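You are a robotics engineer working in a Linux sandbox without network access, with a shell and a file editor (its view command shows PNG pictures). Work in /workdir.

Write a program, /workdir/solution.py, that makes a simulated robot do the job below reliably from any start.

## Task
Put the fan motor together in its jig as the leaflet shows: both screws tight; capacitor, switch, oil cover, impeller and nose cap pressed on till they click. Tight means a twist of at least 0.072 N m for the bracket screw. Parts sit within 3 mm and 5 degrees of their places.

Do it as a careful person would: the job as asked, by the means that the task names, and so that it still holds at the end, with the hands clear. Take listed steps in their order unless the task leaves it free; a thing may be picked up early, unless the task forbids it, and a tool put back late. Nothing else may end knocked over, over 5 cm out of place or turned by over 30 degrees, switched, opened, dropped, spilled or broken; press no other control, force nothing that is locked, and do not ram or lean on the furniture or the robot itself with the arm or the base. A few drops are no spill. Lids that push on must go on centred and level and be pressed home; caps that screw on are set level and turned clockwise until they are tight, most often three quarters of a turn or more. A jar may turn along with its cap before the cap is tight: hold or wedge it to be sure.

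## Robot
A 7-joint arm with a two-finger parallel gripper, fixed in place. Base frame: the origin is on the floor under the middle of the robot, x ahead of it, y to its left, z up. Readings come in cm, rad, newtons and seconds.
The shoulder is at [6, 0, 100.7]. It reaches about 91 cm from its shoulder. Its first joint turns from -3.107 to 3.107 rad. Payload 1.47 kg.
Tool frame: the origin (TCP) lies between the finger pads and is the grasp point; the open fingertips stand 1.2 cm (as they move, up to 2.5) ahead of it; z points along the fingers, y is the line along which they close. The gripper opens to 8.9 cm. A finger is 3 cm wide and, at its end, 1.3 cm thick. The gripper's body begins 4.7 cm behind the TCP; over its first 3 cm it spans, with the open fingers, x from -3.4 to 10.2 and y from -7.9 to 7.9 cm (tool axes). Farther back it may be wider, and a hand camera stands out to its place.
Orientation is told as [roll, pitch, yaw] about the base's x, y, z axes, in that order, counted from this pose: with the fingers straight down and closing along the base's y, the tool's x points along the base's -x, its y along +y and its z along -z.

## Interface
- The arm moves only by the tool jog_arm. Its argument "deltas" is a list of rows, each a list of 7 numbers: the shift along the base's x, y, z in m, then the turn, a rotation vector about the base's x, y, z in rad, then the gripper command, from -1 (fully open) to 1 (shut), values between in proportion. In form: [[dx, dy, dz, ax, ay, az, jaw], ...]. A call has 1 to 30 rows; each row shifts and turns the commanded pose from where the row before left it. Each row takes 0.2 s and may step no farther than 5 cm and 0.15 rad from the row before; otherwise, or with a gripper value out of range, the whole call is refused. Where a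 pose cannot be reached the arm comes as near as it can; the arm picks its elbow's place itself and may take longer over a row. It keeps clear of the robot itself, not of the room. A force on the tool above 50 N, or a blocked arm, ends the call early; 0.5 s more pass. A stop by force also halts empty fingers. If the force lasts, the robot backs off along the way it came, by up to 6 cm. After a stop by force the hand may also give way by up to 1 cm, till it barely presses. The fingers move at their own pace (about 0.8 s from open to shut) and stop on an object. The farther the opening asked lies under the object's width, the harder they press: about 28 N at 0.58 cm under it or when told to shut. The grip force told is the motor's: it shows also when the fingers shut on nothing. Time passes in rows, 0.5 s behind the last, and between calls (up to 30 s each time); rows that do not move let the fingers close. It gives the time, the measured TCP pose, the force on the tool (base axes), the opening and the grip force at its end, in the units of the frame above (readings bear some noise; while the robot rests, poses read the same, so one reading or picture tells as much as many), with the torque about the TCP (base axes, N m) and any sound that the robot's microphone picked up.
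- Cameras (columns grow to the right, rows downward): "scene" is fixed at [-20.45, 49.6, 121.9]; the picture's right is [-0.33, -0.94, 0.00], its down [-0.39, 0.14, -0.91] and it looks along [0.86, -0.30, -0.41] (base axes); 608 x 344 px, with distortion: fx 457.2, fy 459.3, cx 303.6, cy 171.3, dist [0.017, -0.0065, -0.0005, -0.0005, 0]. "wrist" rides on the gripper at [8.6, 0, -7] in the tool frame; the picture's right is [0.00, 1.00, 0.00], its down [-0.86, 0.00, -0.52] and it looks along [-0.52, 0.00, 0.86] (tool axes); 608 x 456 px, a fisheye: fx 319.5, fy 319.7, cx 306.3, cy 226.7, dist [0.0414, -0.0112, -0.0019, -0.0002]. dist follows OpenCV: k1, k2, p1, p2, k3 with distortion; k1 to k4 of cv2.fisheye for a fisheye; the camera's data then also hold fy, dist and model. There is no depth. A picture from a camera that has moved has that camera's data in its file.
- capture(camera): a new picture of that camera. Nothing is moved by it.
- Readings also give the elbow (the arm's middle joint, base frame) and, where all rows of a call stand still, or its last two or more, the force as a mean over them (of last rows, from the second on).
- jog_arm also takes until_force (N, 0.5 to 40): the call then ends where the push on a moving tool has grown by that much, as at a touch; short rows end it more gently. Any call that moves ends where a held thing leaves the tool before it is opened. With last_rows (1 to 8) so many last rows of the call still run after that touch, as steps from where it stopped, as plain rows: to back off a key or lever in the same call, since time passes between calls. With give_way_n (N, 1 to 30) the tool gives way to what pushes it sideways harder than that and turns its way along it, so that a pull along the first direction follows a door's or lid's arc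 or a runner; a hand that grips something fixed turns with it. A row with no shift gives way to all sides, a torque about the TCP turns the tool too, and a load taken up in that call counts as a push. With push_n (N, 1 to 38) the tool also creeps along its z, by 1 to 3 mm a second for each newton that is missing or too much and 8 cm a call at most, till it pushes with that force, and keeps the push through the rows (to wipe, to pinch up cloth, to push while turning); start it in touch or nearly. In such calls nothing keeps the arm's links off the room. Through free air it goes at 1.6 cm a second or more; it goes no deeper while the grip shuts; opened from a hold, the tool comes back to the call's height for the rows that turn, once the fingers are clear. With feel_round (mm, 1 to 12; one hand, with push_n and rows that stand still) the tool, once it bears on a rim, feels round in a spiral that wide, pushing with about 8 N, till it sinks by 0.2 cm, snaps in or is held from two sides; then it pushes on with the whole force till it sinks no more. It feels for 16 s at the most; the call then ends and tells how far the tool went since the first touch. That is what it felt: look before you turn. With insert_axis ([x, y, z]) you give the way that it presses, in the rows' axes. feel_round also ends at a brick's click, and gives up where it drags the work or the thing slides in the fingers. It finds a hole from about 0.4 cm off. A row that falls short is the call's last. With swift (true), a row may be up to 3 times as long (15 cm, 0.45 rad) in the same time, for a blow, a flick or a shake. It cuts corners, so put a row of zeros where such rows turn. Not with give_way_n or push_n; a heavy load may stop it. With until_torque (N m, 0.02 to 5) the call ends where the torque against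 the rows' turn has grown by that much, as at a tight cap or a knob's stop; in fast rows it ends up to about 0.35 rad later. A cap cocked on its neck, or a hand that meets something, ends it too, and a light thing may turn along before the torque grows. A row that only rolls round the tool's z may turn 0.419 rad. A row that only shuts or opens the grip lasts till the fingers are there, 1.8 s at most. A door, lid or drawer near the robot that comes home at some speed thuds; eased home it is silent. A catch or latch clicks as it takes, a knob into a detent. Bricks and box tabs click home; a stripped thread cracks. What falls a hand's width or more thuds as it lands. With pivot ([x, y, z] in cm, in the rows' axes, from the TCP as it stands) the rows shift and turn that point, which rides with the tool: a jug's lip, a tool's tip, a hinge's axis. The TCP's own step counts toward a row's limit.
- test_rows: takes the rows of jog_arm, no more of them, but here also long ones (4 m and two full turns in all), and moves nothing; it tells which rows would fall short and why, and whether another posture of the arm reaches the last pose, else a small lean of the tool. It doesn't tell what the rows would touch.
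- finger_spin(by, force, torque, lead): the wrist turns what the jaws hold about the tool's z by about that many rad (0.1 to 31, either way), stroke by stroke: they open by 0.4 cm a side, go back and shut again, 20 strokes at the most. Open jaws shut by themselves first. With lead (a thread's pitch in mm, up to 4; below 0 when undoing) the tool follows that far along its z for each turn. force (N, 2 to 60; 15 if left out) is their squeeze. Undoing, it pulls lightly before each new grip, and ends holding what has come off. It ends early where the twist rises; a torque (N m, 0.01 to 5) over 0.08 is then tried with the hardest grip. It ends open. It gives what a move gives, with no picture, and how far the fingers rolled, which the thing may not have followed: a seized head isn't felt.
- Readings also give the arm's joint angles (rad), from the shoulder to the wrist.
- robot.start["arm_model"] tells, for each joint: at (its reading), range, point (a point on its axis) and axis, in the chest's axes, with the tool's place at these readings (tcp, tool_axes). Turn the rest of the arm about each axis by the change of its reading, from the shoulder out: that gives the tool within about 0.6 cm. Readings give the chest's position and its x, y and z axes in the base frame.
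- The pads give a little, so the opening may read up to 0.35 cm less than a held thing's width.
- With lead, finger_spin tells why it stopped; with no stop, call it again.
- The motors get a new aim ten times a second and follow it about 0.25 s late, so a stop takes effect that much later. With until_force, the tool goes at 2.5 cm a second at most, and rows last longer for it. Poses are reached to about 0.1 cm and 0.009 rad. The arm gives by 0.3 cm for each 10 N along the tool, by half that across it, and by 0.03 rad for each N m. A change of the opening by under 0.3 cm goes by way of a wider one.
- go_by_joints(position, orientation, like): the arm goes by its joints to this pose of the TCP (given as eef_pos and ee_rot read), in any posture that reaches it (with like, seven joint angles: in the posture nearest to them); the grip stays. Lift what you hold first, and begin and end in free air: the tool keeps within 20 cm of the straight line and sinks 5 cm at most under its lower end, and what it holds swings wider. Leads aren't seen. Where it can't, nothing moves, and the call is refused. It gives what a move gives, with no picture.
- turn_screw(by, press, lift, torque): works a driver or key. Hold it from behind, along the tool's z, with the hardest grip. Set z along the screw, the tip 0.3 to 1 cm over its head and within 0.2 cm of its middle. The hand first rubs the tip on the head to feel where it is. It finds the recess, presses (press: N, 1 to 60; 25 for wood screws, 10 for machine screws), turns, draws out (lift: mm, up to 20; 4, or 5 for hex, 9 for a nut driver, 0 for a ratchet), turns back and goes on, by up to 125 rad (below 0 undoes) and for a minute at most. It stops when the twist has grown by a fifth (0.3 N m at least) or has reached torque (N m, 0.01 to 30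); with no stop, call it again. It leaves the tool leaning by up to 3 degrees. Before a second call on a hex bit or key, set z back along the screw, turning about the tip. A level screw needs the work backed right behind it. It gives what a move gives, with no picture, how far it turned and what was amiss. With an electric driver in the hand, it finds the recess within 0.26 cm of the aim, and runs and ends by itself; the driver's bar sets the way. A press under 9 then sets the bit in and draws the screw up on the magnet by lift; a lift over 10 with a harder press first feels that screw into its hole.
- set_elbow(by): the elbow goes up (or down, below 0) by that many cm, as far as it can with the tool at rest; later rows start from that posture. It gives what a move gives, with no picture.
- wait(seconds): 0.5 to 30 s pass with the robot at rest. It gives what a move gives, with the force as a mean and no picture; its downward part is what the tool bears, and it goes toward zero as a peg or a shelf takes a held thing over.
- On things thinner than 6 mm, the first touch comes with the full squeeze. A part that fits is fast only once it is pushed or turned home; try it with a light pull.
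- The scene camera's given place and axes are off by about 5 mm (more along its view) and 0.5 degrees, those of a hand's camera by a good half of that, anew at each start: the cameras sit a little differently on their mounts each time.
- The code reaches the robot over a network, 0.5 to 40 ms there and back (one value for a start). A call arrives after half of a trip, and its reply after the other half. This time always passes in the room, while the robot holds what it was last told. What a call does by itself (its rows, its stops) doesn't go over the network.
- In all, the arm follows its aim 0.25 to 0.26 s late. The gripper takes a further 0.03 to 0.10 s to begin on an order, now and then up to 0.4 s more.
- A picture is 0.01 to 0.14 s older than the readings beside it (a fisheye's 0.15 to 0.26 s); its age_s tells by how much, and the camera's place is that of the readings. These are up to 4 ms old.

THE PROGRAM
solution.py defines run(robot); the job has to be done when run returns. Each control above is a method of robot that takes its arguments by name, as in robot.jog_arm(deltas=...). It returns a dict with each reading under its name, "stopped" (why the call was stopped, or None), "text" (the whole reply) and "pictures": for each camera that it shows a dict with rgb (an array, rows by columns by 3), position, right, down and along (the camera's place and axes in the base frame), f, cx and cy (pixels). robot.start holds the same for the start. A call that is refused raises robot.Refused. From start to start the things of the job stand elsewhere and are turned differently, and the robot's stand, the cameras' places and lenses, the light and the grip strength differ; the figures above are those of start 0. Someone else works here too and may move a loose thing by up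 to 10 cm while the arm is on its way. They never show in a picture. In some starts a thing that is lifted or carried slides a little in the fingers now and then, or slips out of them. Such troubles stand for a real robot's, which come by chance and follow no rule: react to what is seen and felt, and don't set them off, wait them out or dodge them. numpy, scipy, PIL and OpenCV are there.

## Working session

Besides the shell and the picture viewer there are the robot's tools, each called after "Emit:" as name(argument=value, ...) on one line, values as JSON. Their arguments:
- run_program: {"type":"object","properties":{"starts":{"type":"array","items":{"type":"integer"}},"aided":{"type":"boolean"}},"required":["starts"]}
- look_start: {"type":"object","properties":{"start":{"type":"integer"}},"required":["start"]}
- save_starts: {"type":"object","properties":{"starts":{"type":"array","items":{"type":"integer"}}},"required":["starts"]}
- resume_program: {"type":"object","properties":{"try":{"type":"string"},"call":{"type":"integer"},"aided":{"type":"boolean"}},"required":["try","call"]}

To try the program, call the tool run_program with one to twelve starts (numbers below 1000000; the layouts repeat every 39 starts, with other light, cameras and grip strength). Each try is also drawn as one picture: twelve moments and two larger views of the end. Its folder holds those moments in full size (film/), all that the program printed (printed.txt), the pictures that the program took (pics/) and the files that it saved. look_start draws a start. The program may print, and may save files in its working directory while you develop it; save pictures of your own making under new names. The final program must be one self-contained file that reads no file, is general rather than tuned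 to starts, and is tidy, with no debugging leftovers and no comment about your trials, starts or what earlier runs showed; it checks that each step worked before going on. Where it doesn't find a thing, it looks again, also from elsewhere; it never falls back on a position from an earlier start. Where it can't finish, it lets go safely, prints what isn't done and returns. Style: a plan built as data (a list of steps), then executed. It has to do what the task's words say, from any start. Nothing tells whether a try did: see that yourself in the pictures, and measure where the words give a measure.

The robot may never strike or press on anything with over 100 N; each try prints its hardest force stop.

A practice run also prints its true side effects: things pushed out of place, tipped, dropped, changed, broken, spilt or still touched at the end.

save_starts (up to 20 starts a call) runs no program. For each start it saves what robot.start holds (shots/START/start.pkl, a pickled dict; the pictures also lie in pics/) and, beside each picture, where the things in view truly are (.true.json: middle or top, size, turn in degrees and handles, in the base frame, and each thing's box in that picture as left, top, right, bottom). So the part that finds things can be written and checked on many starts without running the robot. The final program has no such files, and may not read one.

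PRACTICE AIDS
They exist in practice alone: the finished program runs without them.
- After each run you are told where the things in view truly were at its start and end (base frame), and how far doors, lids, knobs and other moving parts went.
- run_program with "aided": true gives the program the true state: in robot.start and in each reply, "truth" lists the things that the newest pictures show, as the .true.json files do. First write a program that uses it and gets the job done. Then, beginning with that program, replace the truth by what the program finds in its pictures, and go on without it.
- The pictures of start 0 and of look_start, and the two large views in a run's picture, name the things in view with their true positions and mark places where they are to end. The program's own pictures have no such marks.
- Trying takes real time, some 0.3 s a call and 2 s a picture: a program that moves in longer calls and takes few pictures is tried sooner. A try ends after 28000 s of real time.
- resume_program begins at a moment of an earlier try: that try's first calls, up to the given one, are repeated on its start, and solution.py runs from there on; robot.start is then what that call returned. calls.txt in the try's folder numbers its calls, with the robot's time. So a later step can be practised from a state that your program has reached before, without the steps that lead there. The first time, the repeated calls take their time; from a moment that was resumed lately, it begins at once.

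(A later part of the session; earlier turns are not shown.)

```bash
cd /workdir && cat src/80_work.py
```

```text
# ---------------------------------------------------------------- handling parts

@dataclass(frozen=True)
class Step:
    """Puts a part on the motor. Its place is told from another part's axis and from the jig's plate."""
    part: str
    on: str
    place: tuple
    depth: float                # how far above its place it first meets the motor
    drop: float = 0.0           # how far above its place it is let go
    shaft: float = None         # down to this height it follows the rotor's shaft, however that leans
    finish: str = None          # "click" or "tighten"
    snug: float = 0.0           # from this height above its place it takes a push
    straddle: float = 0.0       # the fingers' opening for pressing it


PLATE = TABLE + 1.2
SCREW_TRAVEL, HEAD, TIGHT = 0.5, 0.36, 0.072
STROKE, ASTRIDE = 90 * DEG, 1.7     # the hand's roll in one stroke on a screw, and its opening between strokes
PECKS = np.concatenate([np.zeros((2, 3))] + [radius * ring(np.arange(count) * step * DEG) for radius, count, step in
                                             ((0.06, 3, 120), (0.11, 6, 60), (0.18, 8, 135), (0.26, 9, 160))])


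class Hands:
    """Takes parts, carries them and sets them down."""

    def __init__(self, cell):
        self.cell, self.arm = cell, cell.arm
        self.transfer, self.down = None, EZ     # how the part was taken, and which way was down in the tool's axes

    def site(self, kind, place, without, fits=FITS):
        if kind.reversible and place[2, 2] < -0.5:
            place = place @ pose(kind.middle, turn(np.pi * EY)) @ pose(-kind.middle)
        return Site(kind, place, self.cell.relief(*without), self.arm.chain, fits)

    def pick(self, thing, transfer):
        """Takes a thing as a transfer tells, after a last look from just above it."""
        cell, arm, fit_, width = self.cell, self.arm, transfer.fits[0], transfer.grips.width
        thing.pose, grip = transfer.poses[0], transfer.grip @ pose(fit_.aside * EY)
        arm.grip(fit_.opening(width))
        cell.travel(thing.pose @ grip @ pose(-2.5 * EZ))
        view = cell.view()
        share = fit([thing], [view], cell.others(thing), (0.04, 0.04, 0, 0, 0, 0.02), (5, 4, 3, 3), worth=6)
        if cell.gone(thing, [view]) or share < 0.15:
            raise Trouble(f"the {thing.name} has moved")
        goal = thing.pose @ grip
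        if arm.jog(goal, 0.15, until_force=4) and norm(arm.tool[:3, 3] - goal[:3, 3]) > 0.15:
            raise Trouble(f"the fingers met something beside the {thing.name}")
        arm.trim(goal, 0.06, 2)
        hold = inverse(arm.tool) @ thing.pose
        hold[1, 3] = inverse(transfer.grip)[1, 3]
        arm.grip(0)
        if not width - 0.45 - 0.7 * transfer.grips.endwise < arm.opening < width + 0.2 or arm.opening < 0.12:
            raise Trouble(f"the fingers did not close on the {thing.name}")
        cell.held, cell.hold, self.transfer, self.down = thing, hold, transfer, -arm.tool[2, :3]
        if arm.jog(shifted(arm.aim, 2.5 * EZ), 0.3, until_force=12):
            raise Trouble(f"the {thing.name} is stuck")
        self.check_hold(0.2 if fit_.aside else 0.05)

    def check_hold(self, doubt=0.05):
        """Looks how the part sits in the fingers: as it did, or slid down between them, or swung round."""
        cell, view = self.cell, self.cell.view()
        thing, tool = cell.held, self.arm.tool
        pinch, across = apply(tool, EZ * (fingertip(self.arm.opening) - 0.5)), tool[:3, 1]

        def tried(slack, down=-EZ, slide=0.0, twist=0.0):
            down = unit(down - across * (down @ across))
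            trial = Thing(thing.name, thing.kind, nudged(tool @ cell.hold, np.r_[down * slide, twist * across], pinch))
            axes = np.c_[cross(across, down), across, down]
            return fit([trial], [view], cell.others(), slack, (6, 5, 4, 3, 3, 3), axes, pinch, 6), trial.pose

        steady = tried((doubt, 0.05, 0.01, 0, 0, 0.015))
        slid = max((tried((0.03, 0.05, 0.3, 0, 0, 0.015), down, slide)
                    for down in (-EZ, tool[:3, :3] @ self.down) for slide in (0.3, 0.7, 1.1)), key=first)
        swung = max((tried((0.1, 0.05, 0.3, 0.01, 0.2, 0.03), -EZ, *start)
                     for start in product((0, 0.5), (-0.5, -0.2, 0.2, 0.5))), key=first)
        share, place = slid if slid[0] > 1.25 * steady[0] else steady
        firm = share > max(0.25, 0.6 * swung[0]) and self.arm.opening > 0.12
        if firm:
            cell.hold, self.down = inverse(tool) @ place, -tool[2, :3]
        return firm

    def height_over(self, place):
        return (self.arm.tool @ self.cell.hold)[2, 3] - place[2, 3]

    def let_go(self, opening):
        """Opens the fingers and draws them back."""
        cell, arm = self.cell, self.arm
        cell.held.pose, cell.held = arm.tool @ cell.hold, None
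        arm.grip(opening)
        arm.jog(arm.aim @ pose(-2.5 * EZ), 0.5)

    def set_down(self, place, opening):
        """Sets the held part on the bench."""
        cell, arm = self.cell, self.arm
        cell.travel(shifted(place, 2 * EZ) @ inverse(cell.hold))
        self.check_hold()
        arm.jog(shifted(place, 0.5 * EZ) @ inverse(cell.hold), 0.3, until_force=4)
        if not arm.jog(shifted(arm.aim, -1.2 * EZ), 0.06, until_force=2.5):
            raise Trouble(f"the {cell.held.name} did not meet the bench")
        self.let_go(opening)

    def set_aside(self):
        """Sets the held part down on a free stretch of the bench: as it can lie, or else as it is held."""
        cell, grips, index = self.cell, self.transfer.grips, np.array([self.transfer.index])
        for rests in (None, [(self.arm.tool @ inverse(self.transfer.grip))[:3, :3]]):
            for sites in spare_sites(cell.held.kind, cell.relief(), self.arm.chain, rests=rests):
                cost, which, fit_, site = min(((*site.best(grips, index)[:, 0], site) for site in sites),
                                              key=first, default=(np.inf, 0, 0, None))
                if cost < np.inf:
                    return self.set_down(site.poses[int(which)], FITS[int(fit_)].opening(grips.width))
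        raise Trouble(f"there is no place to put the {cell.held.name} down")

    def push(self, force, depth):
        """Pushes down with a force, by a depth at most. Returns how far the hand sank."""
        before = self.arm.tool[2, 3]
        self.arm.jog(shifted(self.arm.aim, -EZ * (depth + 0.03 * force)), 0.06, until_force=force)
        return before - self.arm.tool[2, 3]

    def lower(self, path, step):
        """Lowers the held part along a path of its poses, feeling round wherever it bears too early."""
        cell, arm, end, clicks = self.cell, self.arm, path[-1], self.arm.clicks
        tools = [place @ inverse(cell.hold) for place in path]
        if not step.drop:
            tools.append(shifted(tools[-1], -0.45 * EZ))
        heights = [tool[2, 3] for tool in tools][::-1]
        offset, centre, lowest, pecks = 0 * EZ, 0 * EZ, np.inf, 0
        arm.jog(tools[0], 0.3, until_force=4)
        arm.trim(tools[0])
        while pecks < len(PECKS):
            ahead = [tool for tool in tools if tool[2, 3] < arm.aim[2, 3] - 0.02]
            touched = any(arm.jog(shifted(tool, offset), 0.08, until_force=3) for tool in ahead)
            height = self.height_over(end)
            if step.snug and height < step.snug and arm.clicks == clicks:
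                if self.push(9, height + 0.2) > 0.17 or height < 0.25:
                    if arm.clicks == clicks:
                        self.push(20, self.height_over(end) + 0.4)
                    if arm.clicks > clicks or step.shaft is not None:
                        return
                    break
            if not touched or height < 0.17 or arm.clicks > clicks:
                return
            if height < lowest - 0.25:
                centre, lowest, pecks = offset, height, 0
            rise = 0.3 if step.snug else 0.18
            offset, pecks, z = centre + PECKS[pecks], pecks + 1, arm.tool[2, 3] + rise
            again = pose([np.interp(z, heights, [tool[i, 3] for tool in tools][::-1]) for i in (0, 1)] + [z], tools[0][:3, :3])
            arm.jog(shifted(arm.aim, rise * EZ))
            arm.jog(shifted(again, offset))
            arm.trim(shifted(again, offset), 0.035, 1)
        raise Trouble(f"the {step.part} does not go in")

    def upright_pose(self, point, opening, without, bearings):
        """A pose for the upright hand with its fingertips at a point, with the most room round it."""
        tools = pose(point + EZ * fingertip(opening), aimed(np.array(bearings), 0.0))
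        joints, strain = self.arm.chain.strains(tools)
        room = sum(self.cell.relief(*without).headroom(tools, hand_points(opening), margin) > -0.25 for margin in (0, 0.3, 0.8))
        merit = np.where(np.abs(joints[:, 6]) < 2.1, room - 0.2 * strain, -9)
        if merit.max() < 0.5:
            raise Trouble("the hand has no room over the motor")
        return tools[merit.argmax()]

    def press(self, thing, step, seat):
        """Presses a part from above till it clicks. Tells whether it did."""
        arm, clicks, opening = self.arm, self.arm.clicks, step.straddle
        skin = thing.kind.shape.skin(0.1)
        top = apply(seat, EZ * skin[np.abs(skin[:, 1]) >= opening / 2, 2].max())
        bearings = heading(self.cell.things["foot bracket"].pose) + np.arange(4) * 90 * DEG
        goal = self.upright_pose(top, opening, [thing, self.cell.things["rotor"]][:1 + (not opening)], bearings)
        arm.grip(opening)
        self.cell.travel(shifted(goal, (thing.pose[2, 3] - seat[2, 3] + 1.5) * EZ))
        arm.trim(arm.aim)
        arm.jog(shifted(goal, -0.5 * EZ), 0.08, until_force=3)
        for force in (18, 28, 38):
            if arm.clicks == clicks:
                self.push(force, thing.pose[2, 3] - seat[2, 3] + 0.3)
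                arm.jog(shifted(arm.tool, 0.3 * EZ))
        arm.jog(shifted(arm.aim, 2 * EZ))
        return arm.clicks > clicks

    def feel(self, goal, opening):
        """Brings the fingertips down near a pose till they touch. Returns how far above the pose's they are then."""
        arm = self.arm
        arm.grip(opening)
        arm.jog(shifted(goal, 0.4 * EZ), 0.3, until_force=3)
        if not arm.jog(shifted(goal, -0.7 * EZ), 0.05, until_force=2.5):
            raise Trouble("the fingertips feel nothing")
        return arm.tool[2, 3] - goal[2, 3] + fingertip(ASTRIDE) - fingertip(opening)

    def wind(self, start, strokes):
        """Turns a screw by some strokes of the fingertips, and then tries it. Tells whether it resists."""
        arm = self.arm
        for trial in range(3):
            arm.jog(start)
            arm.trim(start)
            if not trial:
                arm.ratchet(STROKE, strokes)
            arm.grip(0)
            stopped = 0.45 < arm.opening < 1.1 and arm.jog(start @ pose(yaw=STROKE), until_torque=TIGHT)
            arm.grip(ASTRIDE)
            if not stopped:
                return False
        return True

    def tighten(self, screw):
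        """Turns a screw till it resists. Tells whether it does, with its head down on the bracket."""
        cell, arm, bracket = self.cell, self.arm, self.cell.things["top bracket"]
        spot = np.r_[screw.pose[:2, 3], apply(bracket.pose, 1.33 * EZ)[2]]
        middle = self.upright_pose(spot, ASTRIDE, [screw], heading(bracket.pose) + np.array([0, np.pi]))
        arm.grip(ASTRIDE + 0.6)
        cell.travel(shifted(middle, 1.5 * EZ))
        for _ in range(9):
            arm.trim(arm.aim)
            level = self.feel(middle, ASTRIDE + 0.6)
            if level > 0.35:
                raise Trouble(f"the fingers do not come down beside the {screw.name}")
            start = shifted(middle, (level + 0.04) * EZ) @ pose(yaw=-STROKE / 2)
            arm.jog(shifted(middle, (level + 0.2) * EZ))
            arm.grip(ASTRIDE)
            tight = self.wind(start, 6) and self.wind(start, 3)
            arm.jog(shifted(arm.aim, 0.3 * EZ))
            arm.jog(shifted(middle, 1.5 * EZ))
            if tight:
                head = self.feel(shifted(middle, (level + 0.6) * EZ), 0.1) + 0.6
                arm.jog(shifted(middle, 1.5 * EZ))
                if head < HEAD + 0.12:
                    return True
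        return False


# ---------------------------------------------------------------- the assembly

class Assembly:
    """Carries out steps, each till it is seen to be done."""

    def __init__(self, robot):
        self.cell = Cell(robot)
        self.arm, self.hands = self.cell.arm, Hands(self.cell)
        self.shunned, self.clicked = {}, set()      # grips that failed, and parts that were heard to click

    def seat(self, step):
        things = self.cell.things
        yaw = heading(things["jig" if step.on == "jig" else "foot bracket"].pose)
        return pose((*things[step.on].pose[:2, 3], PLATE), yaw=yaw) @ pose(step.place)

    def path(self, step, axes):
        """A part's poses on its way down to where it is let go."""
        seat, heights = self.seat(step), [step.depth + 0.35, step.drop]
        if step.shaft is not None:
            heights[1:1] = [h for h in (step.shaft, step.shaft - 0.4) if h > step.drop]
        path = []
        for height in heights:
            place = seat[:3, 3] + height * EZ
            if step.shaft is not None and height >= step.shaft:
                foot, axis = self.cell.things["rotor"].pose[:3, [3, 2]].T
                place = foot + axis * (place[2] - foot[2]) / axis[2]
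            path.append(pose(place, axes))
        return path

    def plan(self, thing, step, without=()):
        """The next transfer for a part, as if some things were not there, and whether it ends on the motor."""
        start = self.hands.site(thing.kind, thing.pose, [thing, *without], FITS + DRAWING_FITS)
        seat = self.hands.site(thing.kind, shifted(self.seat(step), step.drop * EZ), [thing, *without])
        return plan_transfer(thing.kind, start, seat, self.shunned.get(thing.name, ()))

    def plan_removal(self, thing, avoided):
        """A transfer that takes a thing to a free stretch of the bench, away from some points."""
        start = self.hands.site(thing.kind, thing.pose, [thing], FITS + DRAWING_FITS)
        for sites in spare_sites(thing.kind, self.cell.relief(), self.arm.chain, avoided):
            best = Transfer()
            for site in sorted(sites, key=lambda site: abs(site.poses[0, 2, 2] - start.poses[0, 2, 2]))[:12]:
                found = best_transfer(thing.kind, start, site, best.cost - 0.3, self.shunned.get(thing.name, ()))
                best = found if found.grips else best
            if best.grips:
                return best
        return Transfer()

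    def obstacle(self, thing, step, cost):
        """A loose thing whose removal makes a part's transfer possible or much easier, or None."""
        cell, spots = self.cell, np.array([thing.middle, self.seat(step)[:3, 3]])
        near = [(norm((other.middle - spots)[:, :2]).min() - 0.5 * other.kind.size, other) for other in cell.loose
                if other is not thing and other.kind in FACES]
        near = [other for gap, other in sorted(near, key=first) if gap < 12]
        if not near or self.plan(thing, step, near)[0].cost > min(cost - 1.5, 99):
            return None
        movable = []
        for other in near[:5]:
            if self.plan_removal(other, spots).grips:
                movable.append(other)
                if self.plan(thing, step, [other])[0].cost < min(cost - 1.5, 99):
                    return other
        return movable[0] if movable and cost == np.inf else None

    def carry_aside(self, thing, transfer):
        self.take(thing, transfer)
        self.hands.set_down(transfer.poses[1], transfer.fits[1].opening(transfer.grips.width))

    def take(self, thing, transfer):
        try:
            self.hands.pick(thing, transfer)
        except Trouble:
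            self.shunned.setdefault(thing.name, []).append(transfer.grip)
            raise

    def fetch(self, step):
        """Makes the next move that brings a part nearer to its place. Tells whether it was put there."""
        cell = self.cell
        thing = cell.locate(step.part)
        for other in [other for other in cell.loose if other is not thing and cell.gone(other, cell.seen)]:
            cell.locate(other.name)
        seat, bare = self.seat(step), Relief(cell.bench, cell.room.leaflet)
        obstacle = next((other for other in cell.loose if other is not thing and norm(other.middle - seat[:3, 3]) < 16
                         and bare.adding([other]).headroom(seat, thing.kind.shape.skin(0.3), 0.3) < 0), None)
        transfer, direct = (Transfer(), False) if obstacle else self.plan(thing, step)
        if not obstacle and transfer.cost > 4.5:
            obstacle = self.obstacle(thing, step, transfer.cost)
        if obstacle:
            avoided = np.array([thing.middle, seat[:3, 3]])
            thing = cell.locate(obstacle.name)
            transfer, direct = self.plan_removal(thing, avoided), False
        if not transfer.grips:
            transfer, direct = self.plan_removal(thing, [thing.middle]), False
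        if not transfer.grips:
            raise Trouble(f"there is no way to take the {thing.name}")
        if not direct:
            self.carry_aside(thing, transfer)
            return False
        self.take(thing, transfer)
        self.put_on(thing, step, transfer)
        return True

    def put_on(self, thing, step, transfer):
        """Brings the held part down on its place and lets it go."""
        cell, arm, hands = self.cell, self.arm, self.hands
        path = self.path(step, transfer.poses[1][:3, :3])
        cell.travel(shifted(path[0], 1.2 * EZ) @ inverse(cell.hold))
        if not hands.check_hold():
            raise Trouble(f"the {thing.name} does not sit in the fingers as it should")
        clicks = arm.clicks
        hands.lower(path, step)
        if arm.clicks > clicks:
            self.clicked.add(thing)
        hands.let_go(transfer.fits[1].opening(transfer.grips.width))

    def inspect(self, step):
        """Looks at the motor from two sides. Returns how far above its place the step's part sits, or None."""
        cell, thing = self.cell, self.cell.things[step.part]
        seat, earlier = self.seat(step), [t for t in cell.fitted if t is not thing]
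        views = cell.look_round(apply(seat, thing.kind.middle), 19, without=[thing, *earlier])
        if earlier:
            foot, before = earlier[0], earlier[0].pose
            fit([foot], views, cell.others(), (0.15, 0.15, 0, 0, 0, 0.03))
            for part in earlier[1:]:
                part.pose = foot.pose @ inverse(before) @ part.pose
                if part.kind is ROTOR:
                    fit([part], views, cell.others(), (0.03, 0.03, 0, 0.05, 0.05, 0), (6, 4, 3, 2, 1.5, 1), about=part.pose[:3, 3])
                else:
                    fit([part], views, cell.others(), (0.05, 0.05, 0, 0, 0, 0.01), (2, 1.5, 1))
        seat, trials = self.seat(step), []
        spin = heading(thing.pose) if not thing.kind.folds else heading(seat) + np.round(
            (heading(thing.pose) - heading(seat)) * thing.kind.folds / (2 * np.pi)) * 2 * np.pi / thing.kind.folds
        for height in np.arange(-SCREW_TRAVEL * (step.finish == "tighten"), step.depth + 0.3, 0.5):
            trial = Thing(thing.name, thing.kind, pose(seat[:3, 3] + height * EZ, yaw=spin))
            share = fit([trial], views, cell.others(thing), (0.15, 0.15, 0.3, 0.05, 0.05, 0.05), (5, 4, 3, 2, 1.5, 1))
            trials.append((share * colour_match(trial, views, cell.others(thing)), trial))
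        score, trial = max(trials, key=first)
        cell.seen = views
        if score < 0.12:
            return None
        thing.pose = trial.pose
        off = inverse(seat) @ thing.pose
        askew = norm(off[:2, 3]) > 0.3 or off[2, 2] < np.cos(8 * DEG)
        return None if askew else off[2, 3]

    def finish(self, step):
        """Checks a part that has been let go on the motor and makes it fast. Tells whether it is done."""
        cell, thing = self.cell, self.cell.things[step.part]
        height = self.inspect(step)
        if height is None or height > max(0.35, step.snug):
            if thing in cell.fitted:
                cell.fitted.remove(thing)
            return False
        if thing not in cell.fitted:
            cell.fitted.append(thing)
        if step.finish == "click" and (thing not in self.clicked or height > 0.35):
            if self.hands.press(thing, step, self.seat(step)):
                self.clicked.add(thing)
            return False
        if step.finish == "tighten":
            if not self.hands.tighten(thing):
                return False
            thing.pose = shifted(self.seat(step), -SCREW_TRAVEL * EZ)
        return True

    def recover(self):
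        """Frees the hand after trouble."""
        cell, arm = self.cell, self.arm
        arm.call("wait", seconds=1.0)
        if cell.held and arm.opening > 0.12:
            self.hands.set_aside()
            return
        if cell.held:
            place = arm.tool @ cell.hold
            cell.held.pose = shifted(place, -EZ * cell.relief().headroom(place, cell.held.kind.shape.skin(0.3)))
            cell.held = None
        arm.grip(arm.opening + 0.8)
        arm.jog(arm.aim @ pose(-2 * EZ), 0.5)

    def carry_out(self, step):
        cell, troubles = self.cell, 0
        for _ in range(14):
            try:
                if troubles and cell.held:
                    self.recover()
                thing = cell.things.get(step.part)
                if (thing in cell.fitted or self.fetch(step)) and self.finish(step):
                    return
            except Trouble as trouble:
                troubles += 1
                print(f"{step.part}: {trouble}")
                if troubles > 6:
                    raise
                if not cell.held:
                    self.recover()
        raise Trouble(f"the {step.part} will not stay in its place")

    def stand_clear(self):
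        """Puts down what the hand holds and takes the hand away from the bench."""
        cell, arm = self.cell, self.arm
        if cell.held:
            with suppress(Trouble):
                self.recover()
        with suppress(Trouble):
            if cell.held:
                arm.jog(shifted(arm.aim, -EZ * ((arm.tool @ cell.hold)[2, 3] - TABLE)), 0.2, until_force=3)
                self.hands.let_go(arm.opening + 0.8)
            if cell.room:
                cell.travel(cell.bench @ pose((-2, -6, 24), aimed(90 * DEG, 0.0)))
```

```bash
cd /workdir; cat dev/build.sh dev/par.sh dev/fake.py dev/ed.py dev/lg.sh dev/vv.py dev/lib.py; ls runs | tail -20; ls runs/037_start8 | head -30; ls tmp
```

```text
#!/bin/bash
cd /workdir; if [ "$1" = final ]; then cat src/*.py > solution.py; else cat src/*.py dev/tail.py > solution.py; fi; python -c "import solution" && wc -l solution.py
#!/bin/bash
# usage: par.sh script args...  (two processes)
s=$1; shift; export OMP_NUM_THREADS=1 OPENBLAS_NUM_THREADS=1
printf "%s\n" "$@" | xargs -P2 -n1 python $s
# kinematic dry run of the whole plan from a saved stock: fake.py run|layout
exec(open('/workdir/dev/lib.py').read())
use('vv')
def stock(a):
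    if '_' in a: return state(a)
    s=int(a); B,st,out=survey(s); T=dict(pickle.load(open(f'/workdir/tmp/det{s}.pkl','rb')))
    return dict(start=st,bench=T['jig'],leaflet=pickle.load(open(f'/workdir/tmp/leaf{s}.pkl','rb'))[0],things=T)
LINE=[]
class Rb:
    class Refused(Exception): pass
    def __init__(s,st):
        s.start=dict(st); s.ch=Chain(st); s.q=np.array(st['joint angles']); s.T=toolof(st); s.w=8.85; s.n=0
    def rep(s,stop=None):
        s.n+=1
        return {'eef_pos':s.T[:3,3],'ee_rot':Rotation.from_matrix(s.T[:3,:3]@Arm.READINGS).as_euler('xyz'),'joint angles':s.q,'gripper_width':s.w,'text':'','stopped':stop}
    def wait(s,**k): return s.rep()
    def go_by_joints(s,position,orientation,like):
        s.T=pose(position,Rotation.from_euler('xyz',orientation).as_matrix()@Arm.READINGS); s.q=np.array(like); return s.rep()
    def jog_arm(s,deltas,**k):
        for d in deltas: s.T=pose(s.T[:3,3]+np.array(d[:3])*100,turn(d[3:6])@s.T[:3,:3])
        (q,),(ok,)=s.ch.solve(s.T[None],s.q)
        if not ok: LINE.append('jog!%s'%q.round(1))
        s.q=q; s.w=max(4.45*(1-d[6])-.05,s.obj if d[6]==1 else 0); return s.rep()
def dry(a):
    S=stock(a); r=Rb(S['start']); A=Assembly(r); c=A.cell; h=A.hands; t0=time.time()
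    c.room=Relief.of_room(S['bench'],c.arm.chain.shoulder,S['leaflet']); c.things={n:Thing(n,KINDS[n],p) for n,p in S['things'].items()}
    class V:
        def __init__(s): s.eye=(c.arm.tool@LENS)[:3,3]
    c.view=V; c.gone=lambda *a:False; h.check_hold=lambda *a:True; globals()['fit']=lambda *a,**k:1
    c.examine=lambda t:bool(c.look_round(t.middle,17+.6*t.kind.size,without=[t]))
    pk=h.pick
    def pick(t,tr):
        r.obj=tr.grips.width; tl=[np.copysign(np.arccos(-(p@tr.grip)[2,2].clip(-1,1)),(p@tr.grip)[2,0])/DEG for p in tr.poses]
        far=norm((tr.poses[1]-c.bench)[:2,3])>7
        if far or tr.cost>2.5: LINE.append('%s%s c%.1f t%.0f/%.0f g%.2f/%.2f'%(t.name[:4],'>spare'*int(far),tr.cost,*tl,tr.fits[0].gap+10*tr.fits[0].aside+100*tr.grips.endwise,tr.fits[1].gap))
        pk(t,tr)
    h.pick=pick
    def sd(place,opening): c.travel(shifted(place,2*EZ)@inverse(c.hold)); c.arm.jog(place@inverse(c.hold)); h.let_go(opening)
    h.set_down=sd
    h.lower=lambda path,step:[c.arm.jog(p@inverse(c.hold)) for p in path]
    def finish(step):
        t=c.things[step.part]; t.pose=shifted(t.pose,-EZ*step.drop); c.look_round(t.middle,19,without=[t,*c.fitted]); c.fitted.append(t)
        if step.finish=='click': h.press(t,step,A.seat(step))
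        return True
    A.finish=finish
    nl=c.next_leg
    def next_leg(g):
        x=nl(g)
        if x[1]<1 or not x[2]: LINE.append('m'*(x[1]<1)+'hub'*(not x[2]))
        return x
    c.next_leg=next_leg
    globals()['print']=lambda *a:LINE.append('##'+str(a[0]))
    c.survey()
    for st in PLAN:
        try: A.carry_out(st)
        except Trouble as e: LINE.append('STOP '+str(e)); break
    A.stand_clear()
    L=[x for i,x in enumerate(LINE) if i==0 or LINE[i-1]!=x]
    sys.stdout.write('%s %.0fs %s\n'%(a,time.time()-t0,' | '.join(L)[:600]))
def cellat(run,n,srun=None):
    S=state(srun or run); r=Rb(S['start']); r.obj=0; A=Assembly(r); c=A.cell
    D=pickle.load(open(rundir(run)+'/v%03d.pkl'%n,'rb')); c.room=Relief.of_room(S['bench'],c.arm.chain.shoulder,S['leaflet']); c.things={k:Thing(k,KINDS[k],p) for k,p in D['things'].items()}
    c.fitted=[c.things[k] for k in D['fitted']]; r.T=D['tool']; r.q=r.ch.solve(r.T[None])[0][0]; c.arm.reply=r.rep(); c.arm.aim=r.T; return A,c,r,S
def links(c,q):
    P=c.arm.chain.forward(q[None])[1][0]; return ' '.join(str(apply(inverse(c.bench),P[i]).round(1)) for i in (3,5,6))
if __name__=='__main__': dry(sys.argv[1])
def sub(f,a,b,n=1):
    f='/workdir/src/'+[x for x in __import__('os').listdir('/workdir/src') if x.startswith(f)][0] if len(f)==2 else f
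    s=open(f).read(); assert s.count(a)>=1,(f,a); assert n==0 or s.count(a)==n,(f,a,s.count(a)); open(f,'w').write(s.replace(a,b))
def cut(f,a,b,new):
    f='/workdir/src/'+[x for x in __import__('os').listdir('/workdir/src') if x.startswith(f)][0] if len(f)==2 else f
    s=open(f).read(); assert s.count(a)==1,(a,s.count(a)); i=s.index(a); j=s.index(b,i+1) if b else len(s); open(f,'w').write(s[:i]+new+s[j:])
#!/bin/bash
# compact log: lg.sh run [from-pattern]
d=$(ls -d /workdir/runs/$1* | tail -1); sed -e 's/truth-est/te/g' -e 's/  */ /g' -e 's/-0\. /0 /g;s/-0\.]/0]/g;s/\b0\. /0 /g;s/\b0\./\./g' $d/log.txt | grep -v '## .*done$\|last look\|\] [0-9]*s$' | awk -v p="${2:-.}" '$0~p{f=1} f' | awk '{k=$2 $3; if (k==pk && $2=="push") {n++; next}; if(n){print "   (+" n " pushes)"; n=0}; pk=k; print}' | uniq -f1 | cut -c1-${W:-210}
exec(open('/workdir/dev/lib.py').read())
KINDS={**LOOSE,**{n:k for n,(k,_) in FIXTURES.items()}}
def rundir(r):
    return r if os.path.isdir(r) else sorted(glob.glob(f'/workdir/runs/{r}*'))[-1]
def state(r,tag='stock'):
    r=rundir(r)
    for f in [f'{r}/state_{tag}.pkl']+sorted(glob.glob(f'{r}/state_*.pkl')):
        if os.path.exists(f): return pickle.load(open(f,'rb'))
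def vload(r,n,S=None,paint=True):
    r=rundir(r); S=S or state(r); D=pickle.load(open(f'{r}/v%03d.pkl'%n,'rb')); p=dict(D['picture']); p['rgb']=cv2.imdecode(p['rgb'],1)
    v=View(p,D['tool'],D['opening'],S['mount'])
    if paint: v.paint(S['bench'],S['green'],S['leaflet'])
    D['T']={k:Thing(k,KINDS[k],P) for k,P in D['things'].items()}
    if D['held']: D['T'][D['held']].pose=D['tool']@D['hold']
    return v,D
def crop(v,centre,r,size=400,things=(),others=(),raw=True):
    c=v.project(np.asarray(centre,float)); r=int(r*320/norm(centre-v.eye)); k=size/(2*r)
    M=np.array([[k,0,size/2-k*c[0]],[0,k,size/2-k*c[1]]]); im=cv2.warpAffine(v.rgb,M,(size,size),flags=cv2.INTER_CUBIC); r0=im.copy()
    for t,col in zip(things,[(255,0,255),(0,255,255),(255,255,0),(0,255,0)]*4):
        P=visible_edges(t,v,[o for o in others if o.name!=t.name])[0]
        if len(P):
            for p in v.project(apply(t.pose,P))@M[:,:2].T+M[:,2]: cv2.circle(im,tuple(p.round().astype(int).tolist()),1,col,-1)
    return [r0,im] if raw else [im]
if __name__=='__main__':
    # vv.py run n:name[:radius] ...
    ims=[]; size=int(os.environ.get('SZ',320))
    for a in sys.argv[2:]:
        n,*rest=a.split(':'); v,D=vload(sys.argv[1],int(n),paint=False)
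        if not rest: ims.append(cv2.resize(v.rgb,(size,size*3//4),interpolation=cv2.INTER_AREA)); continue
        th=[t for k,t in D['T'].items() if k.startswith(rest[0])][0]
        ims+=crop(v,th.middle,float(rest[1]) if len(rest)>1 else 1.5*th.kind.size,size,[th],D['T'].values(),raw=not os.environ.get('NORAW'))
    grid(ims,int(os.environ.get('COLS',4)))
import glob,pickle,sys,time,os,json
for _f in sorted(glob.glob('/workdir/src/*.py')): exec(compile(open(_f).read(),_f,'exec'))
np.set_printoptions(suppress=True,precision=3,linewidth=200)
def grid(ims,cols,out='/workdir/tmp/a.png',scale=1):
    if scale!=1: ims=[cv2.resize(i,None,fx=scale,fy=scale,interpolation=cv2.INTER_AREA if scale<1 else cv2.INTER_CUBIC) for i in ims]
    h=max(i.shape[0] for i in ims); w=max(i.shape[1] for i in ims)
    S=np.zeros(((len(ims)+cols-1)//cols*h,cols*w,3),np.uint8)
    for k,i in enumerate(ims): S[k//cols*h:k//cols*h+i.shape[0],k%cols*w:k%cols*w+i.shape[1]]=i
    cv2.imwrite(out,S[:,:,::-1])
def toolof(D): return pose(D['eef_pos'],Rotation.from_euler('xyz',D['ee_rot']).as_matrix()@Arm.READINGS)
def viewof(D,mount=np.eye(4)): return View(D['pictures']['wrist'],toolof(D),D['gripper_width'],mount)
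def survey(s): return pickle.load(open(sorted(glob.glob(f'/workdir/runs/*_start{s}/survey.pkl'))[-1],'rb'))
S15=[0,1,2,3,4,6,10,13,16,18,20,22,29,33,37]
def loaded(s):
    B,st,out=survey(s); m,fp=pickle.load(open(f'/workdir/tmp/cal{s}.pkl','rb'))
    return [viewof(D,m) for D in out],fp,out
def mosaic(views,J,z=0,box=(-42,38,-16,28),ppc=8):
    us=np.arange(box[0],box[1],1/ppc); vs=np.arange(box[3],box[2],-1/ppc); P=apply(J,lattice(vs,us,[z])[:,[1,0,2]]).reshape(len(vs),len(us),3)
    tot=0;cnt=1e-30
    for v in views:
        im,seen=v.flatten(v.rgb.astype(np.float32),P); w=(seen>.99)*np.exp(-norm((P-v.eye)[...,:2])**2/20.,dtype=np.float64)+(seen>.99)*1e-25; tot=tot+im*w[...,None]; cnt=cnt+w
    return np.ascontiguousarray((tot/cnt[...,None]).astype(np.uint8))
def use(n): exec(open(f'/workdir/dev/{n}.py').read().rsplit("\nif __name__",1)[0].replace("exec(open('/workdir/dev/lib.py').read())",""),globals())
029_start33
029_start37
029_start4
029_start6
030_start3
031_start18
032_start18
033_start18
034_start18
034_start3
035_start18
035_start3
035_start5
035_start7
036_start3
037_start18
037_start3
037_start7
037_start8
038_start7
calls.txt
film.png
log.txt
printed.txt
solution.py
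state_foot_bracket.pkl
state_stock.pkl
v001.pkl
v002.pkl
v003.pkl
v004.pkl
v005.pkl
v006.pkl
v007.pkl
v008.pkl
v009.pkl
v010.pkl
v011.pkl
v012.pkl
v013.pkl
v014.pkl
v015.pkl
v016.pkl
v017.pkl
v018.pkl
v019.pkl
v020.pkl
v021.pkl
v022.pkl
v023.pkl
a.png
b.png
cal0.pkl
cal1.pkl
cal10.pkl
cal13.pkl
cal16.pkl
cal18.pkl
cal2.pkl
cal20.pkl
cal22.pkl
cal29.pkl
cal3.pkl
cal33.pkl
cal37.pkl
cal4.pkl
cal6.pkl
col.pkl
det0.pkl
det1.pkl
det10.pkl
det13.pkl
det16.pkl
det18.pkl
det2.pkl
det20.pkl
det22.pkl
det29.pkl
det3.pkl
det33.pkl
det37.pkl
det4.pkl
det6.pkl
fb.py
fit1.pkl
fit2.pkl
jit.py
leaf0.pkl
leaf1.pkl
leaf10.pkl
leaf13.pkl
leaf16.pkl
leaf18.pkl
leaf2.pkl
leaf20.pkl
leaf22.pkl
leaf29.pkl
leaf3.pkl
leaf33.pkl
leaf37.pkl
leaf4.pkl
leaf6.pkl
o.py
o1
o2
probe.py
prof
q.py
resume.txt
run.py
t1.py
t2.py
t3.py
t4.py
t5.py
x
```

```bash
cd /workdir && ls runs/038_start7 | head; tail -5 runs/038_start7/calls.txt | cut -c1-200; W=200 dev/lg.sh 038_start7 | tail -20; cat tmp/resume.txt; ls tmp/x; diff <(cat src/*.py dev/tail.py) solution.py | tail -50
```

```text
calls.txt
film
film.png
pics
printed.txt
s0.pkl
s1.pkl
s2.pkl
s3.pkl
s4.pkl
54 123.1 s jog_arm
55 125.3 s jog_arm
56 126.3 s wait
57 126.3 s capture
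58 127.8 s jog_arm
'/workdir/runs/031_start18/state_stock.pkl'
tmp/x
< def _jog2(s,goal,*a,**k):
<     r=_jog(s,goal,*a,**k)
<     if 'end' in _G and k.get('until_force') and r:
<         P=s.tool@s.cell_.hold if s.cell_.held else s.tool; _G['touch'].append('%s F%s'%(((P[:3,3]-_G['end'][:3,3])).round(2),np.round(s.reply['wrist_force']).astype(int)))
<     if k.get('until_torque'): _G.setdefault('tq',[]).append('%s(z%.2f w%.2f)'%('*%d'%(90-norm(turn_between(s.tool,goal))/DEG) if r else '-',s.tool[2,3]-goal[2,3],s.opening))
<     return r
< Arm.jog=_jog2
< _lower=Hands.lower
< def _lower2(s,path,step):
<     _G.update(end=path[-1],touch=[]); s.arm.cell_=s.cell
<     try: r=_lower(s,path,step); return r
<     finally: t=_G['touch']; _G.pop('end'); _L('lower',len(t),'touches',' | '.join(t if len(t)<7 else t[:3]+t[-3:]),'-> %.2f'%s.height_over(path[-1]))
< Hands.lower=_lower2
< _wrapm(Hands,'tighten',lambda s,r,t:_L('tighten',r,' '.join(_G.pop('tq',[]))))
< _wrapm(Hands,'feel',lambda s,r,g,o:_G.setdefault('tq',[]).append('%s%.2f'%(('L',r) if o>1 else ('H',r+.6))))
< _wrapm(Hands,'push',lambda s,r,f,d:_L('push',f,'%.2f -> sank %.2f'%(d,r)))
< _wrapm(Hands,'press',lambda s,r,*a:_L('press',r))
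< _cm=colour_match
< def colour_match(*a):
<     r=_cm(*a); _G.setdefault('cm',[]).append(r*_G.get('shares',[0])[-1]); return r
< _wrapm(Assembly,'inspect',lambda s,r,st:_L('inspect v%d'%_G['n'],st.part,r if r is None else round(r,2),'score %.2f'%max(_G['cm']),(inverse(s.seat(st))@s.cell.things[st.part].pose)[:3,3].round(2),_err(s.cell.things[st.part]),'foot',_loc(s.cell.things['foot bracket'].pose[:3,3])[:2]),lambda s,st:_G.update(cm=[]))
< _wrapm(Assembly,'carry_out',lambda s,r,st:(_snap(st.part.replace(' ','_')),_L('%.0fs'%(_tm.time()-_G['t0']))))
< _run=run
2088,2097c1998,2012
<     _G['start']=robot.start
<     cfg=eval(open('/workdir/tmp/resume.txt').read()) if _os.path.exists('/workdir/tmp/resume.txt') else None
<     if cfg and robot.start['time']>1:
<         S=_pk.load(open(cfg,'rb')); robot.start.update({k:S['start'][k] for k in ('arm_model',)}); _G['calls']=S['calls']
<         def learn(c):
<             c.mount,c.green=S['mount'],S['green']; c.room=Relief.of_room(S['bench'],c.arm.chain.shoulder,S['leaflet']); K={**LOOSE,**{n:k for n,(k,_) in FIXTURES.items()}}
<             c.things={n:Thing(n,K[n],p) for n,p in S['things'].items()}; c.fitted=[c.things[n] for n in S['fitted']]; c.arm.grip(c.arm.opening)
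<         Cell.learn_bench=learn; Cell.take_stock=lambda c,v:None; PLAN[:]=[s for s in PLAN if s.part not in S['fitted']]
<     try: _run(_Rb(robot))
<     except Exception: print(_tb.format_exc(limit=-5))
---
>     S=pickle.load(open('/workdir/runs/037_start7/state_stock.pkl','rb')); B=S['bench']; c=Cell(robot); a=c.arm
>     c.room=Relief.of_room(B,a.chain.shoulder,S['leaflet']); K={**LOOSE,**{n:k for n,(k,_) in FIXTURES.items()}}; c.things={n:Thing(n,K[n],p) for n,p in S['things'].items()}
>     def go(T): a.swing(T,a.chain.solve(T[None])[0][0])
>     def pic(n,cam):
>         p=a.picture(cam); pickle.dump((p,a.tool,a.joints),open(f'{n}.pkl','wb'))
>     go(B@pose((8,0,28),aimed(0.,70*DEG))); pic('w1','wrist')
>     go(B@pose((0,0,22),aimed(90*DEG,0.))); a.grip(3)
>     go(B@pose((10,8,8),aimed(90*DEG,0.))); pic('s0','scene')
>     for k,(v,z,b,t) in enumerate([(3.4,5.5,130,0),(10.5,5.5,165,-8),(10.5,14,165,0),(-6,8,150,0),(3.4,16,130,0),(16,9,180,0),(-6,8,0,25)]):
>         T=B@pose((14,v,z),aimed(b*DEG,t*DEG)); go(shifted(T,6*EZ)); a.jog(T)
>         try: r=a.jog(B@pose((31,v,z),aimed(b*DEG,t*DEG)),.3,until_force=6); msg='touch' if r else 'free'
>         except Trouble as e: msg=str(e)[:90]
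>         P=apply(inverse(B),a.chain.forward(a.joints[None])[1][0])
>         print(k,msg,apply(inverse(B),a.tool[:3,3]).round(1),a.joints.round(2),P[[3,5,6]].round(1).tolist()); pic(f's{k+1}','scene')
>         a.jog(shifted(T,6*EZ))sed: can't read /workdir/runs/038_start7/log.txt: No such file or directory
```

```bash
cd /workdir && W=230 dev/lg.sh 037_start7 | head -80
```

```text
 [44] examine first screw v15 True .28 [14.93 -4.65 1.27] tilt .0 te [ .11 -.04 0 ] tilt 0
 [50] examine second screw v17 True .32 [ 11.49 -10.83 1.27] tilt .0 te [ .11 -.01 0 ] tilt 0
 [56] examine foot bracket v19 True .34 [-22.91 -1.93 1.02] tilt .0 te [ .05 -.12 0 ] tilt 0
 [56] pick foot bracket cost 1.2 w 1.18 tilts [0, 0] gaps .6 .0 .6 to [0 0 1.2]
 [66] hold v21 w 1.22 True steady .75 slid .71 swung .49 moved [-.06 -.04 0 ] [0 0 .6] tilt .3 te [-.04 -.22 -.02] tilt 0
 [70] hold v22 w 1.22 True steady .64 slid .61 swung .40 moved [-.03 -.02 0 ] [0 0 .3] tilt .2 te [ .11 .08 -.07] tilt 2
 [116] lower 12 touches [-.05 .11 .63] F[ 1 0 -1] | [-.02 .04 .66] F[1 0 0] | [-.01 .01 .65] F[ 1 0 -1] | [-.04 .14 .63] F[ 0 0 -2] | [-.09 -.13 .67] F[ 0 -1 0] | [ .11 -.16 .03] F[ 0 -1 0] -> .03
 [125] inspect v24 foot bracket .1 score .38 [.12 .06 .1 ] tilt .2 te [ .05 .06 -.1 ] tilt 0 foot [.12 .06]
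 [131] examine switch v26 True .30 [23.23 -4.78 .84] tilt 91.1 te [ .04 0 -.14] tilt 90
 [131] pick switch cost 1.6 w 2.00 tilts [54, -38] gaps .6 .0 .6 to [.14 4.66 1.8 ]
 [144] hold v28 w 1.99 True steady .57 slid .64 swung .67 moved [-.01 -.03 -.01] [ 0 0 0] tilt 91.1 te [ .06 -.05 -.12] tilt 90
 [148] hold v29 w 1.99 True steady .37 slid .68 swung .71 moved [ .19 -.01 .25] [ 0 0 .] tilt .2 te [-.02 -.12 -.06] tilt 1
 [152] push 9 .74 -> sank .29
 [153] ['heard: snap']
 [153] push 20 .65 -> sank .30
 [153] lower 3 touches [.02 .01 .54] F[1 0 1] | [.05 .01 .25] F[ 1 -1 0] | [ .12 .09 -.04] F[1 0 0] -> -.04
 [162] inspect v31 switch -.04 score .30 [ .05 -.02 -.04] tilt 1.7 te [0 -.11 -.04] tilt 1 foot [.16 .13]
 [169] examine capacitor v33 True .35 [25.29 4.17 .71] tilt 90.0 te [ .15 .06 -.01] tilt 90
 [169] pick capacitor cost 2.0 w 3.17 tilts [0, 0] gaps .6 .0 .6 to [-14.37 4.54 .71]
 [172] STOP jog_arm stopped in row 19: the arm was blocked (forearm on something outside); the commanded pose is now the measured one
 [172] ## capacitor: stopped in row 19: the arm was blocked (forearm on something outside); the commanded pose is now the measured one
 [183] examine capacitor v35 True .28 [25.4 4.25 .71] tilt 90.0 te [ .02 .09 -.01] tilt 90
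 [183] pick capacitor cost 2.0 w 3.17 tilts [0, 0] gaps .6 .0 .6 to [-14.37 4.54 .71]
 [190] ## capacitor: the fingers met something beside the capacitor
 [201] examine capacitor v38 True .37 [25.4 4.22 .94] tilt 88.5 te [ .04 .11 -.23] tilt 90
 [201] pick capacitor cost 2.0 w 3.36 tilts [29, 30] gaps .35 .0 .6 to [-14.37 4.54 .71]
 [214] hold v40 w 3.39 True steady .67 slid .73 swung .75 moved [ .02 -.03 .01] [0 0 .] tilt 88.5 te [ .02 -.03 -.19] tilt 90
 [219] hold v41 w 3.39 True steady .48 slid .54 swung .75 moved [-.03 -.03 -.02] [0 0 .] tilt 89.9 te [ .11 -.04 -.21] tilt 91
 [230] examine capacitor v43 True .38 [-15.99 3.49 .83] tilt 90.0 te [ .04 -.09 -.13] tilt 90
 [230] pick capacitor cost 3.1 w 3.36 tilts [68, -23] gaps .6 .0 .2 to [ .15 -4.37 1.8 ]
 [242] hold v45 w 3.44 True steady .56 slid .60 swung .58 moved [-.01 -.01 -.03] [ .1 0 0 ] tilt 90.0 te [ .12 -.09 -.07] tilt 90
 [247] hold v46 w 3.40 True steady .57 slid .57 swung .54 moved [-.01 -.03 0 ] [ 0 0 .1] tilt .1 te [-.03 -.09 -.16] tilt 1
 [251] push 9 1.12 -> sank .47
 [252] ['heard: snap']
 [252] push 20 .84 -> sank .30
 [252] lower 3 touches [.02 .02 .92] F[0 0 0] | [.04 .13 .44] F[1 1 1] | [.05 .12 .15] F[2 2 1] -> .15
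 [261] inspect v48 capacitor .15 score .25 [-.01 .08 .15] tilt 1.0 te [-.01 -.04 -.13] tilt 1 foot [.09 .09]
 [269] examine plain bush v50 True .50 [18.58 -9.42 .8 ] tilt .0 te [-.1 -.09 0 ] tilt 0
 [269] pick plain bush cost 1.3 w 1.74 tilts [0, 0] gaps .6 .0 .6 to [.09 .09 1.6 ]
 [281] hold v52 w 1.80 True steady .47 slid .45 swung .69 moved [-.02 -.02 0 ] [0 0 .] tilt .1 te [-.1 -.07 .05] tilt 0
 [286] hold v53 w 1.80 True steady .47 slid .46 swung .71 moved [-.03 -.01 0 ] [ 0 0 0] tilt .1 te [-.07 -.04 .07] tilt 0
 [293] lower 2 touches [.01 .03 .58] F[0 0 0] | [-.03 -.01 -.03] F[1 0 0] -> -.03
 [302] inspect v55 plain bush .13 score .36 [-.02 -.06 .13] tilt .9 te [ .05 -.09 -.13] tilt 0 foot [.05 .08]
 [308] examine stator v57 True .26 [-14.86 12.15 1.77] tilt .0 te [ 0 -.09 .02] tilt 0
 [308] pick stator cost 1.7 w 5.58 tilts [-15, -15] gaps .6 .0 .35 to [.05 .08 2.55]
 [318] hold v59 w 5.58 True steady .57 slid .50 swung .49 moved [0 -.04 0 ] [-.1 0 -.2] tilt .0 te [ .05 -.02 -.08] tilt 0
 [322] hold v60 w 5.58 True steady .64 slid .55 swung .55 moved [0 -.02 0 ] [0 0 -.1] tilt .1 te [ .04 -.05 -.09] tilt 0
 [326] lower 1 touches [.02 .01 .03] F[ 0 -1 -3] -> .03
 [335] inspect v62 stator .04 score .16 [ .02 -.04 .04] tilt .6 te [ .12 .04 -.06] tilt 0 foot [.05 .05]
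 [341] examine rotor v64 True .25 [-.11 -8.15 3.83] tilt .0 te [ .12 -.1 0 ] tilt 0
 [341] pick rotor cost .7 w .98 tilts [-7, -8] gaps .6 .0 .6 to [ .03 -.02 1.65]
 [352] hold v66 w 1.01 True steady .63 slid .62 swung .67 moved [-.01 -.04 0 ] [0 0 0] tilt .0 te [ .07 -.03 -.03] tilt 0
 [357] hold v67 w 1.01 True steady .71 slid .67 swung .73 moved [0 -.01 0 ] [0 0 0] tilt .2 te [ .09 -.05 .03] tilt 0
 [364] lower 1 touches [ .04 -.03 .02] F[0 1 0] -> .02
 [373] inspect v69 rotor .12 score .32 [.02 .03 .12] tilt .1 te [-.03 -.1 -.07] tilt 0 foot [.06 .13]
 [379] examine spacer v71 True .43 [29.02 10.46 .51] tilt .0 te [-.14 .03 -.01] tilt 0
 [379] pick spacer cost 1.4 w 1.60 tilts [-7, -8] gaps .6 .0 .35 to [.06 .09 6.2 ]
 [381] STOP go_by_joints the arm was blocked; the commanded pose is now the measured one
 [381] ## spacer: the arm was blocked; the commanded pose is now the measured one
 [390] examine spacer v73 True .61 [28.98 10.38 .51] tilt .0 te [-.06 .06 -.01] tilt 0
 [390] pick spacer cost 1.6 w 1.60 tilts [-15, -15] gaps .6 .0 .35 to [.06 .09 6.2 ]
 [401] hold v75 w 1.62 True steady .47 slid .54 swung .58 moved [-.05 -.02 .01] [0 0 -.1] tilt .0 te [-.02 .06 -.03] tilt 0
 [405] hold v76 w 1.62 True steady .65 slid .64 swung .67 moved [-.02 -.03 .01] [0 0 -.1] tilt .1 te [.09 0 .01] tilt 0
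 [414] lower 1 touches [.03 .05 2.78] F[0 0 0] -> -.10
 [423] inspect v78 spacer .33 score .40 [ 0 -.01 .33] tilt .3 te [-.02 -.12 -.24] tilt 0 foot [.05 .14]
 [429] examine top bracket v80 True .50 [-17.78 20.29 1.04] tilt 1.4 te [ .01 -.01 -.28] tilt 0
 [429] pick top bracket cost .5 w 3.00 tilts [1, 0] gaps .6 .0 .6 to [.05 .14 6.3 ]
 [439] hold v82 w 2.99 True steady .65 slid .72 swung .53 moved [ .01 -.04 0 ] [0 0 .1] tilt 1.3 te [ .07 0 -.28] tilt 0
 [442] hold v83 w 2.99 True steady .60 slid .63 swung .49 moved [ 0 -.01 0 ] [0 0 .] tilt .2 te [-.05 -.02 -.28] tilt 1
 [559] lower 29 touches [-.01 .04 .56] F[1 0 0] | [ .04 -.03 .23] F[0 0 0] | [-.02 .06 .29] F[ 1 -1 1] | [.06 .2 .61] F[-1 -1 0] | [-.07 -.1 .52] F[0 1 0] | [.1 .07 .51] F[-1 0 0] -> .73
 [559] ## top bracket: the top bracket does not go in
 [564] hold v84 w 2.99 True steady .67 slid .71 swung .45 moved [0 -.02 0 ] [0 0 .1] tilt .2 te [ .02 -.04 -.2 ] tilt 1
 [574] examine top bracket v86 True .44 [-15.01 -7.41 .86] tilt 1.7 te [ .04 -.06 -.1 ] tilt 0
 [574] pick top bracket cost .5 w 3.00 tilts [2, 0] gaps .6 .0 .6 to [.05 .14 6.3 ]
 [584] hold v88 w 2.99 True steady .66 slid .66 swung .45 moved [-.02 -.06 0 ] [ 0 0 0] tilt 1.8 te [ .03 .02 -.01] tilt 0
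 [588] hold v89 w 2.99 True steady .65 slid .64 swung .49 moved [-.01 -.01 0 ] [0 0 0] tilt .1 te [-.04 -.05 -.12] tilt 2
 [593] lower 1 touches [-.01 .04 .11] F[0 1 1] -> .11
 [601] inspect v91 top bracket .23 score .45 [0 -.02 .23] tilt .8 te [-.03 -.1 -.29] tilt 0 foot [0 .18]
 [607] examine first screw v93 True .28 [14.93 -4.55 1.3 ] tilt 2.2 te [ .03 -.11 -.03] tilt 0
 [607] pick first screw cost 1.8 w .88 tilts [2, 0] gaps .6 .0 .6 to [-4.01 .1 6.5 ]
```

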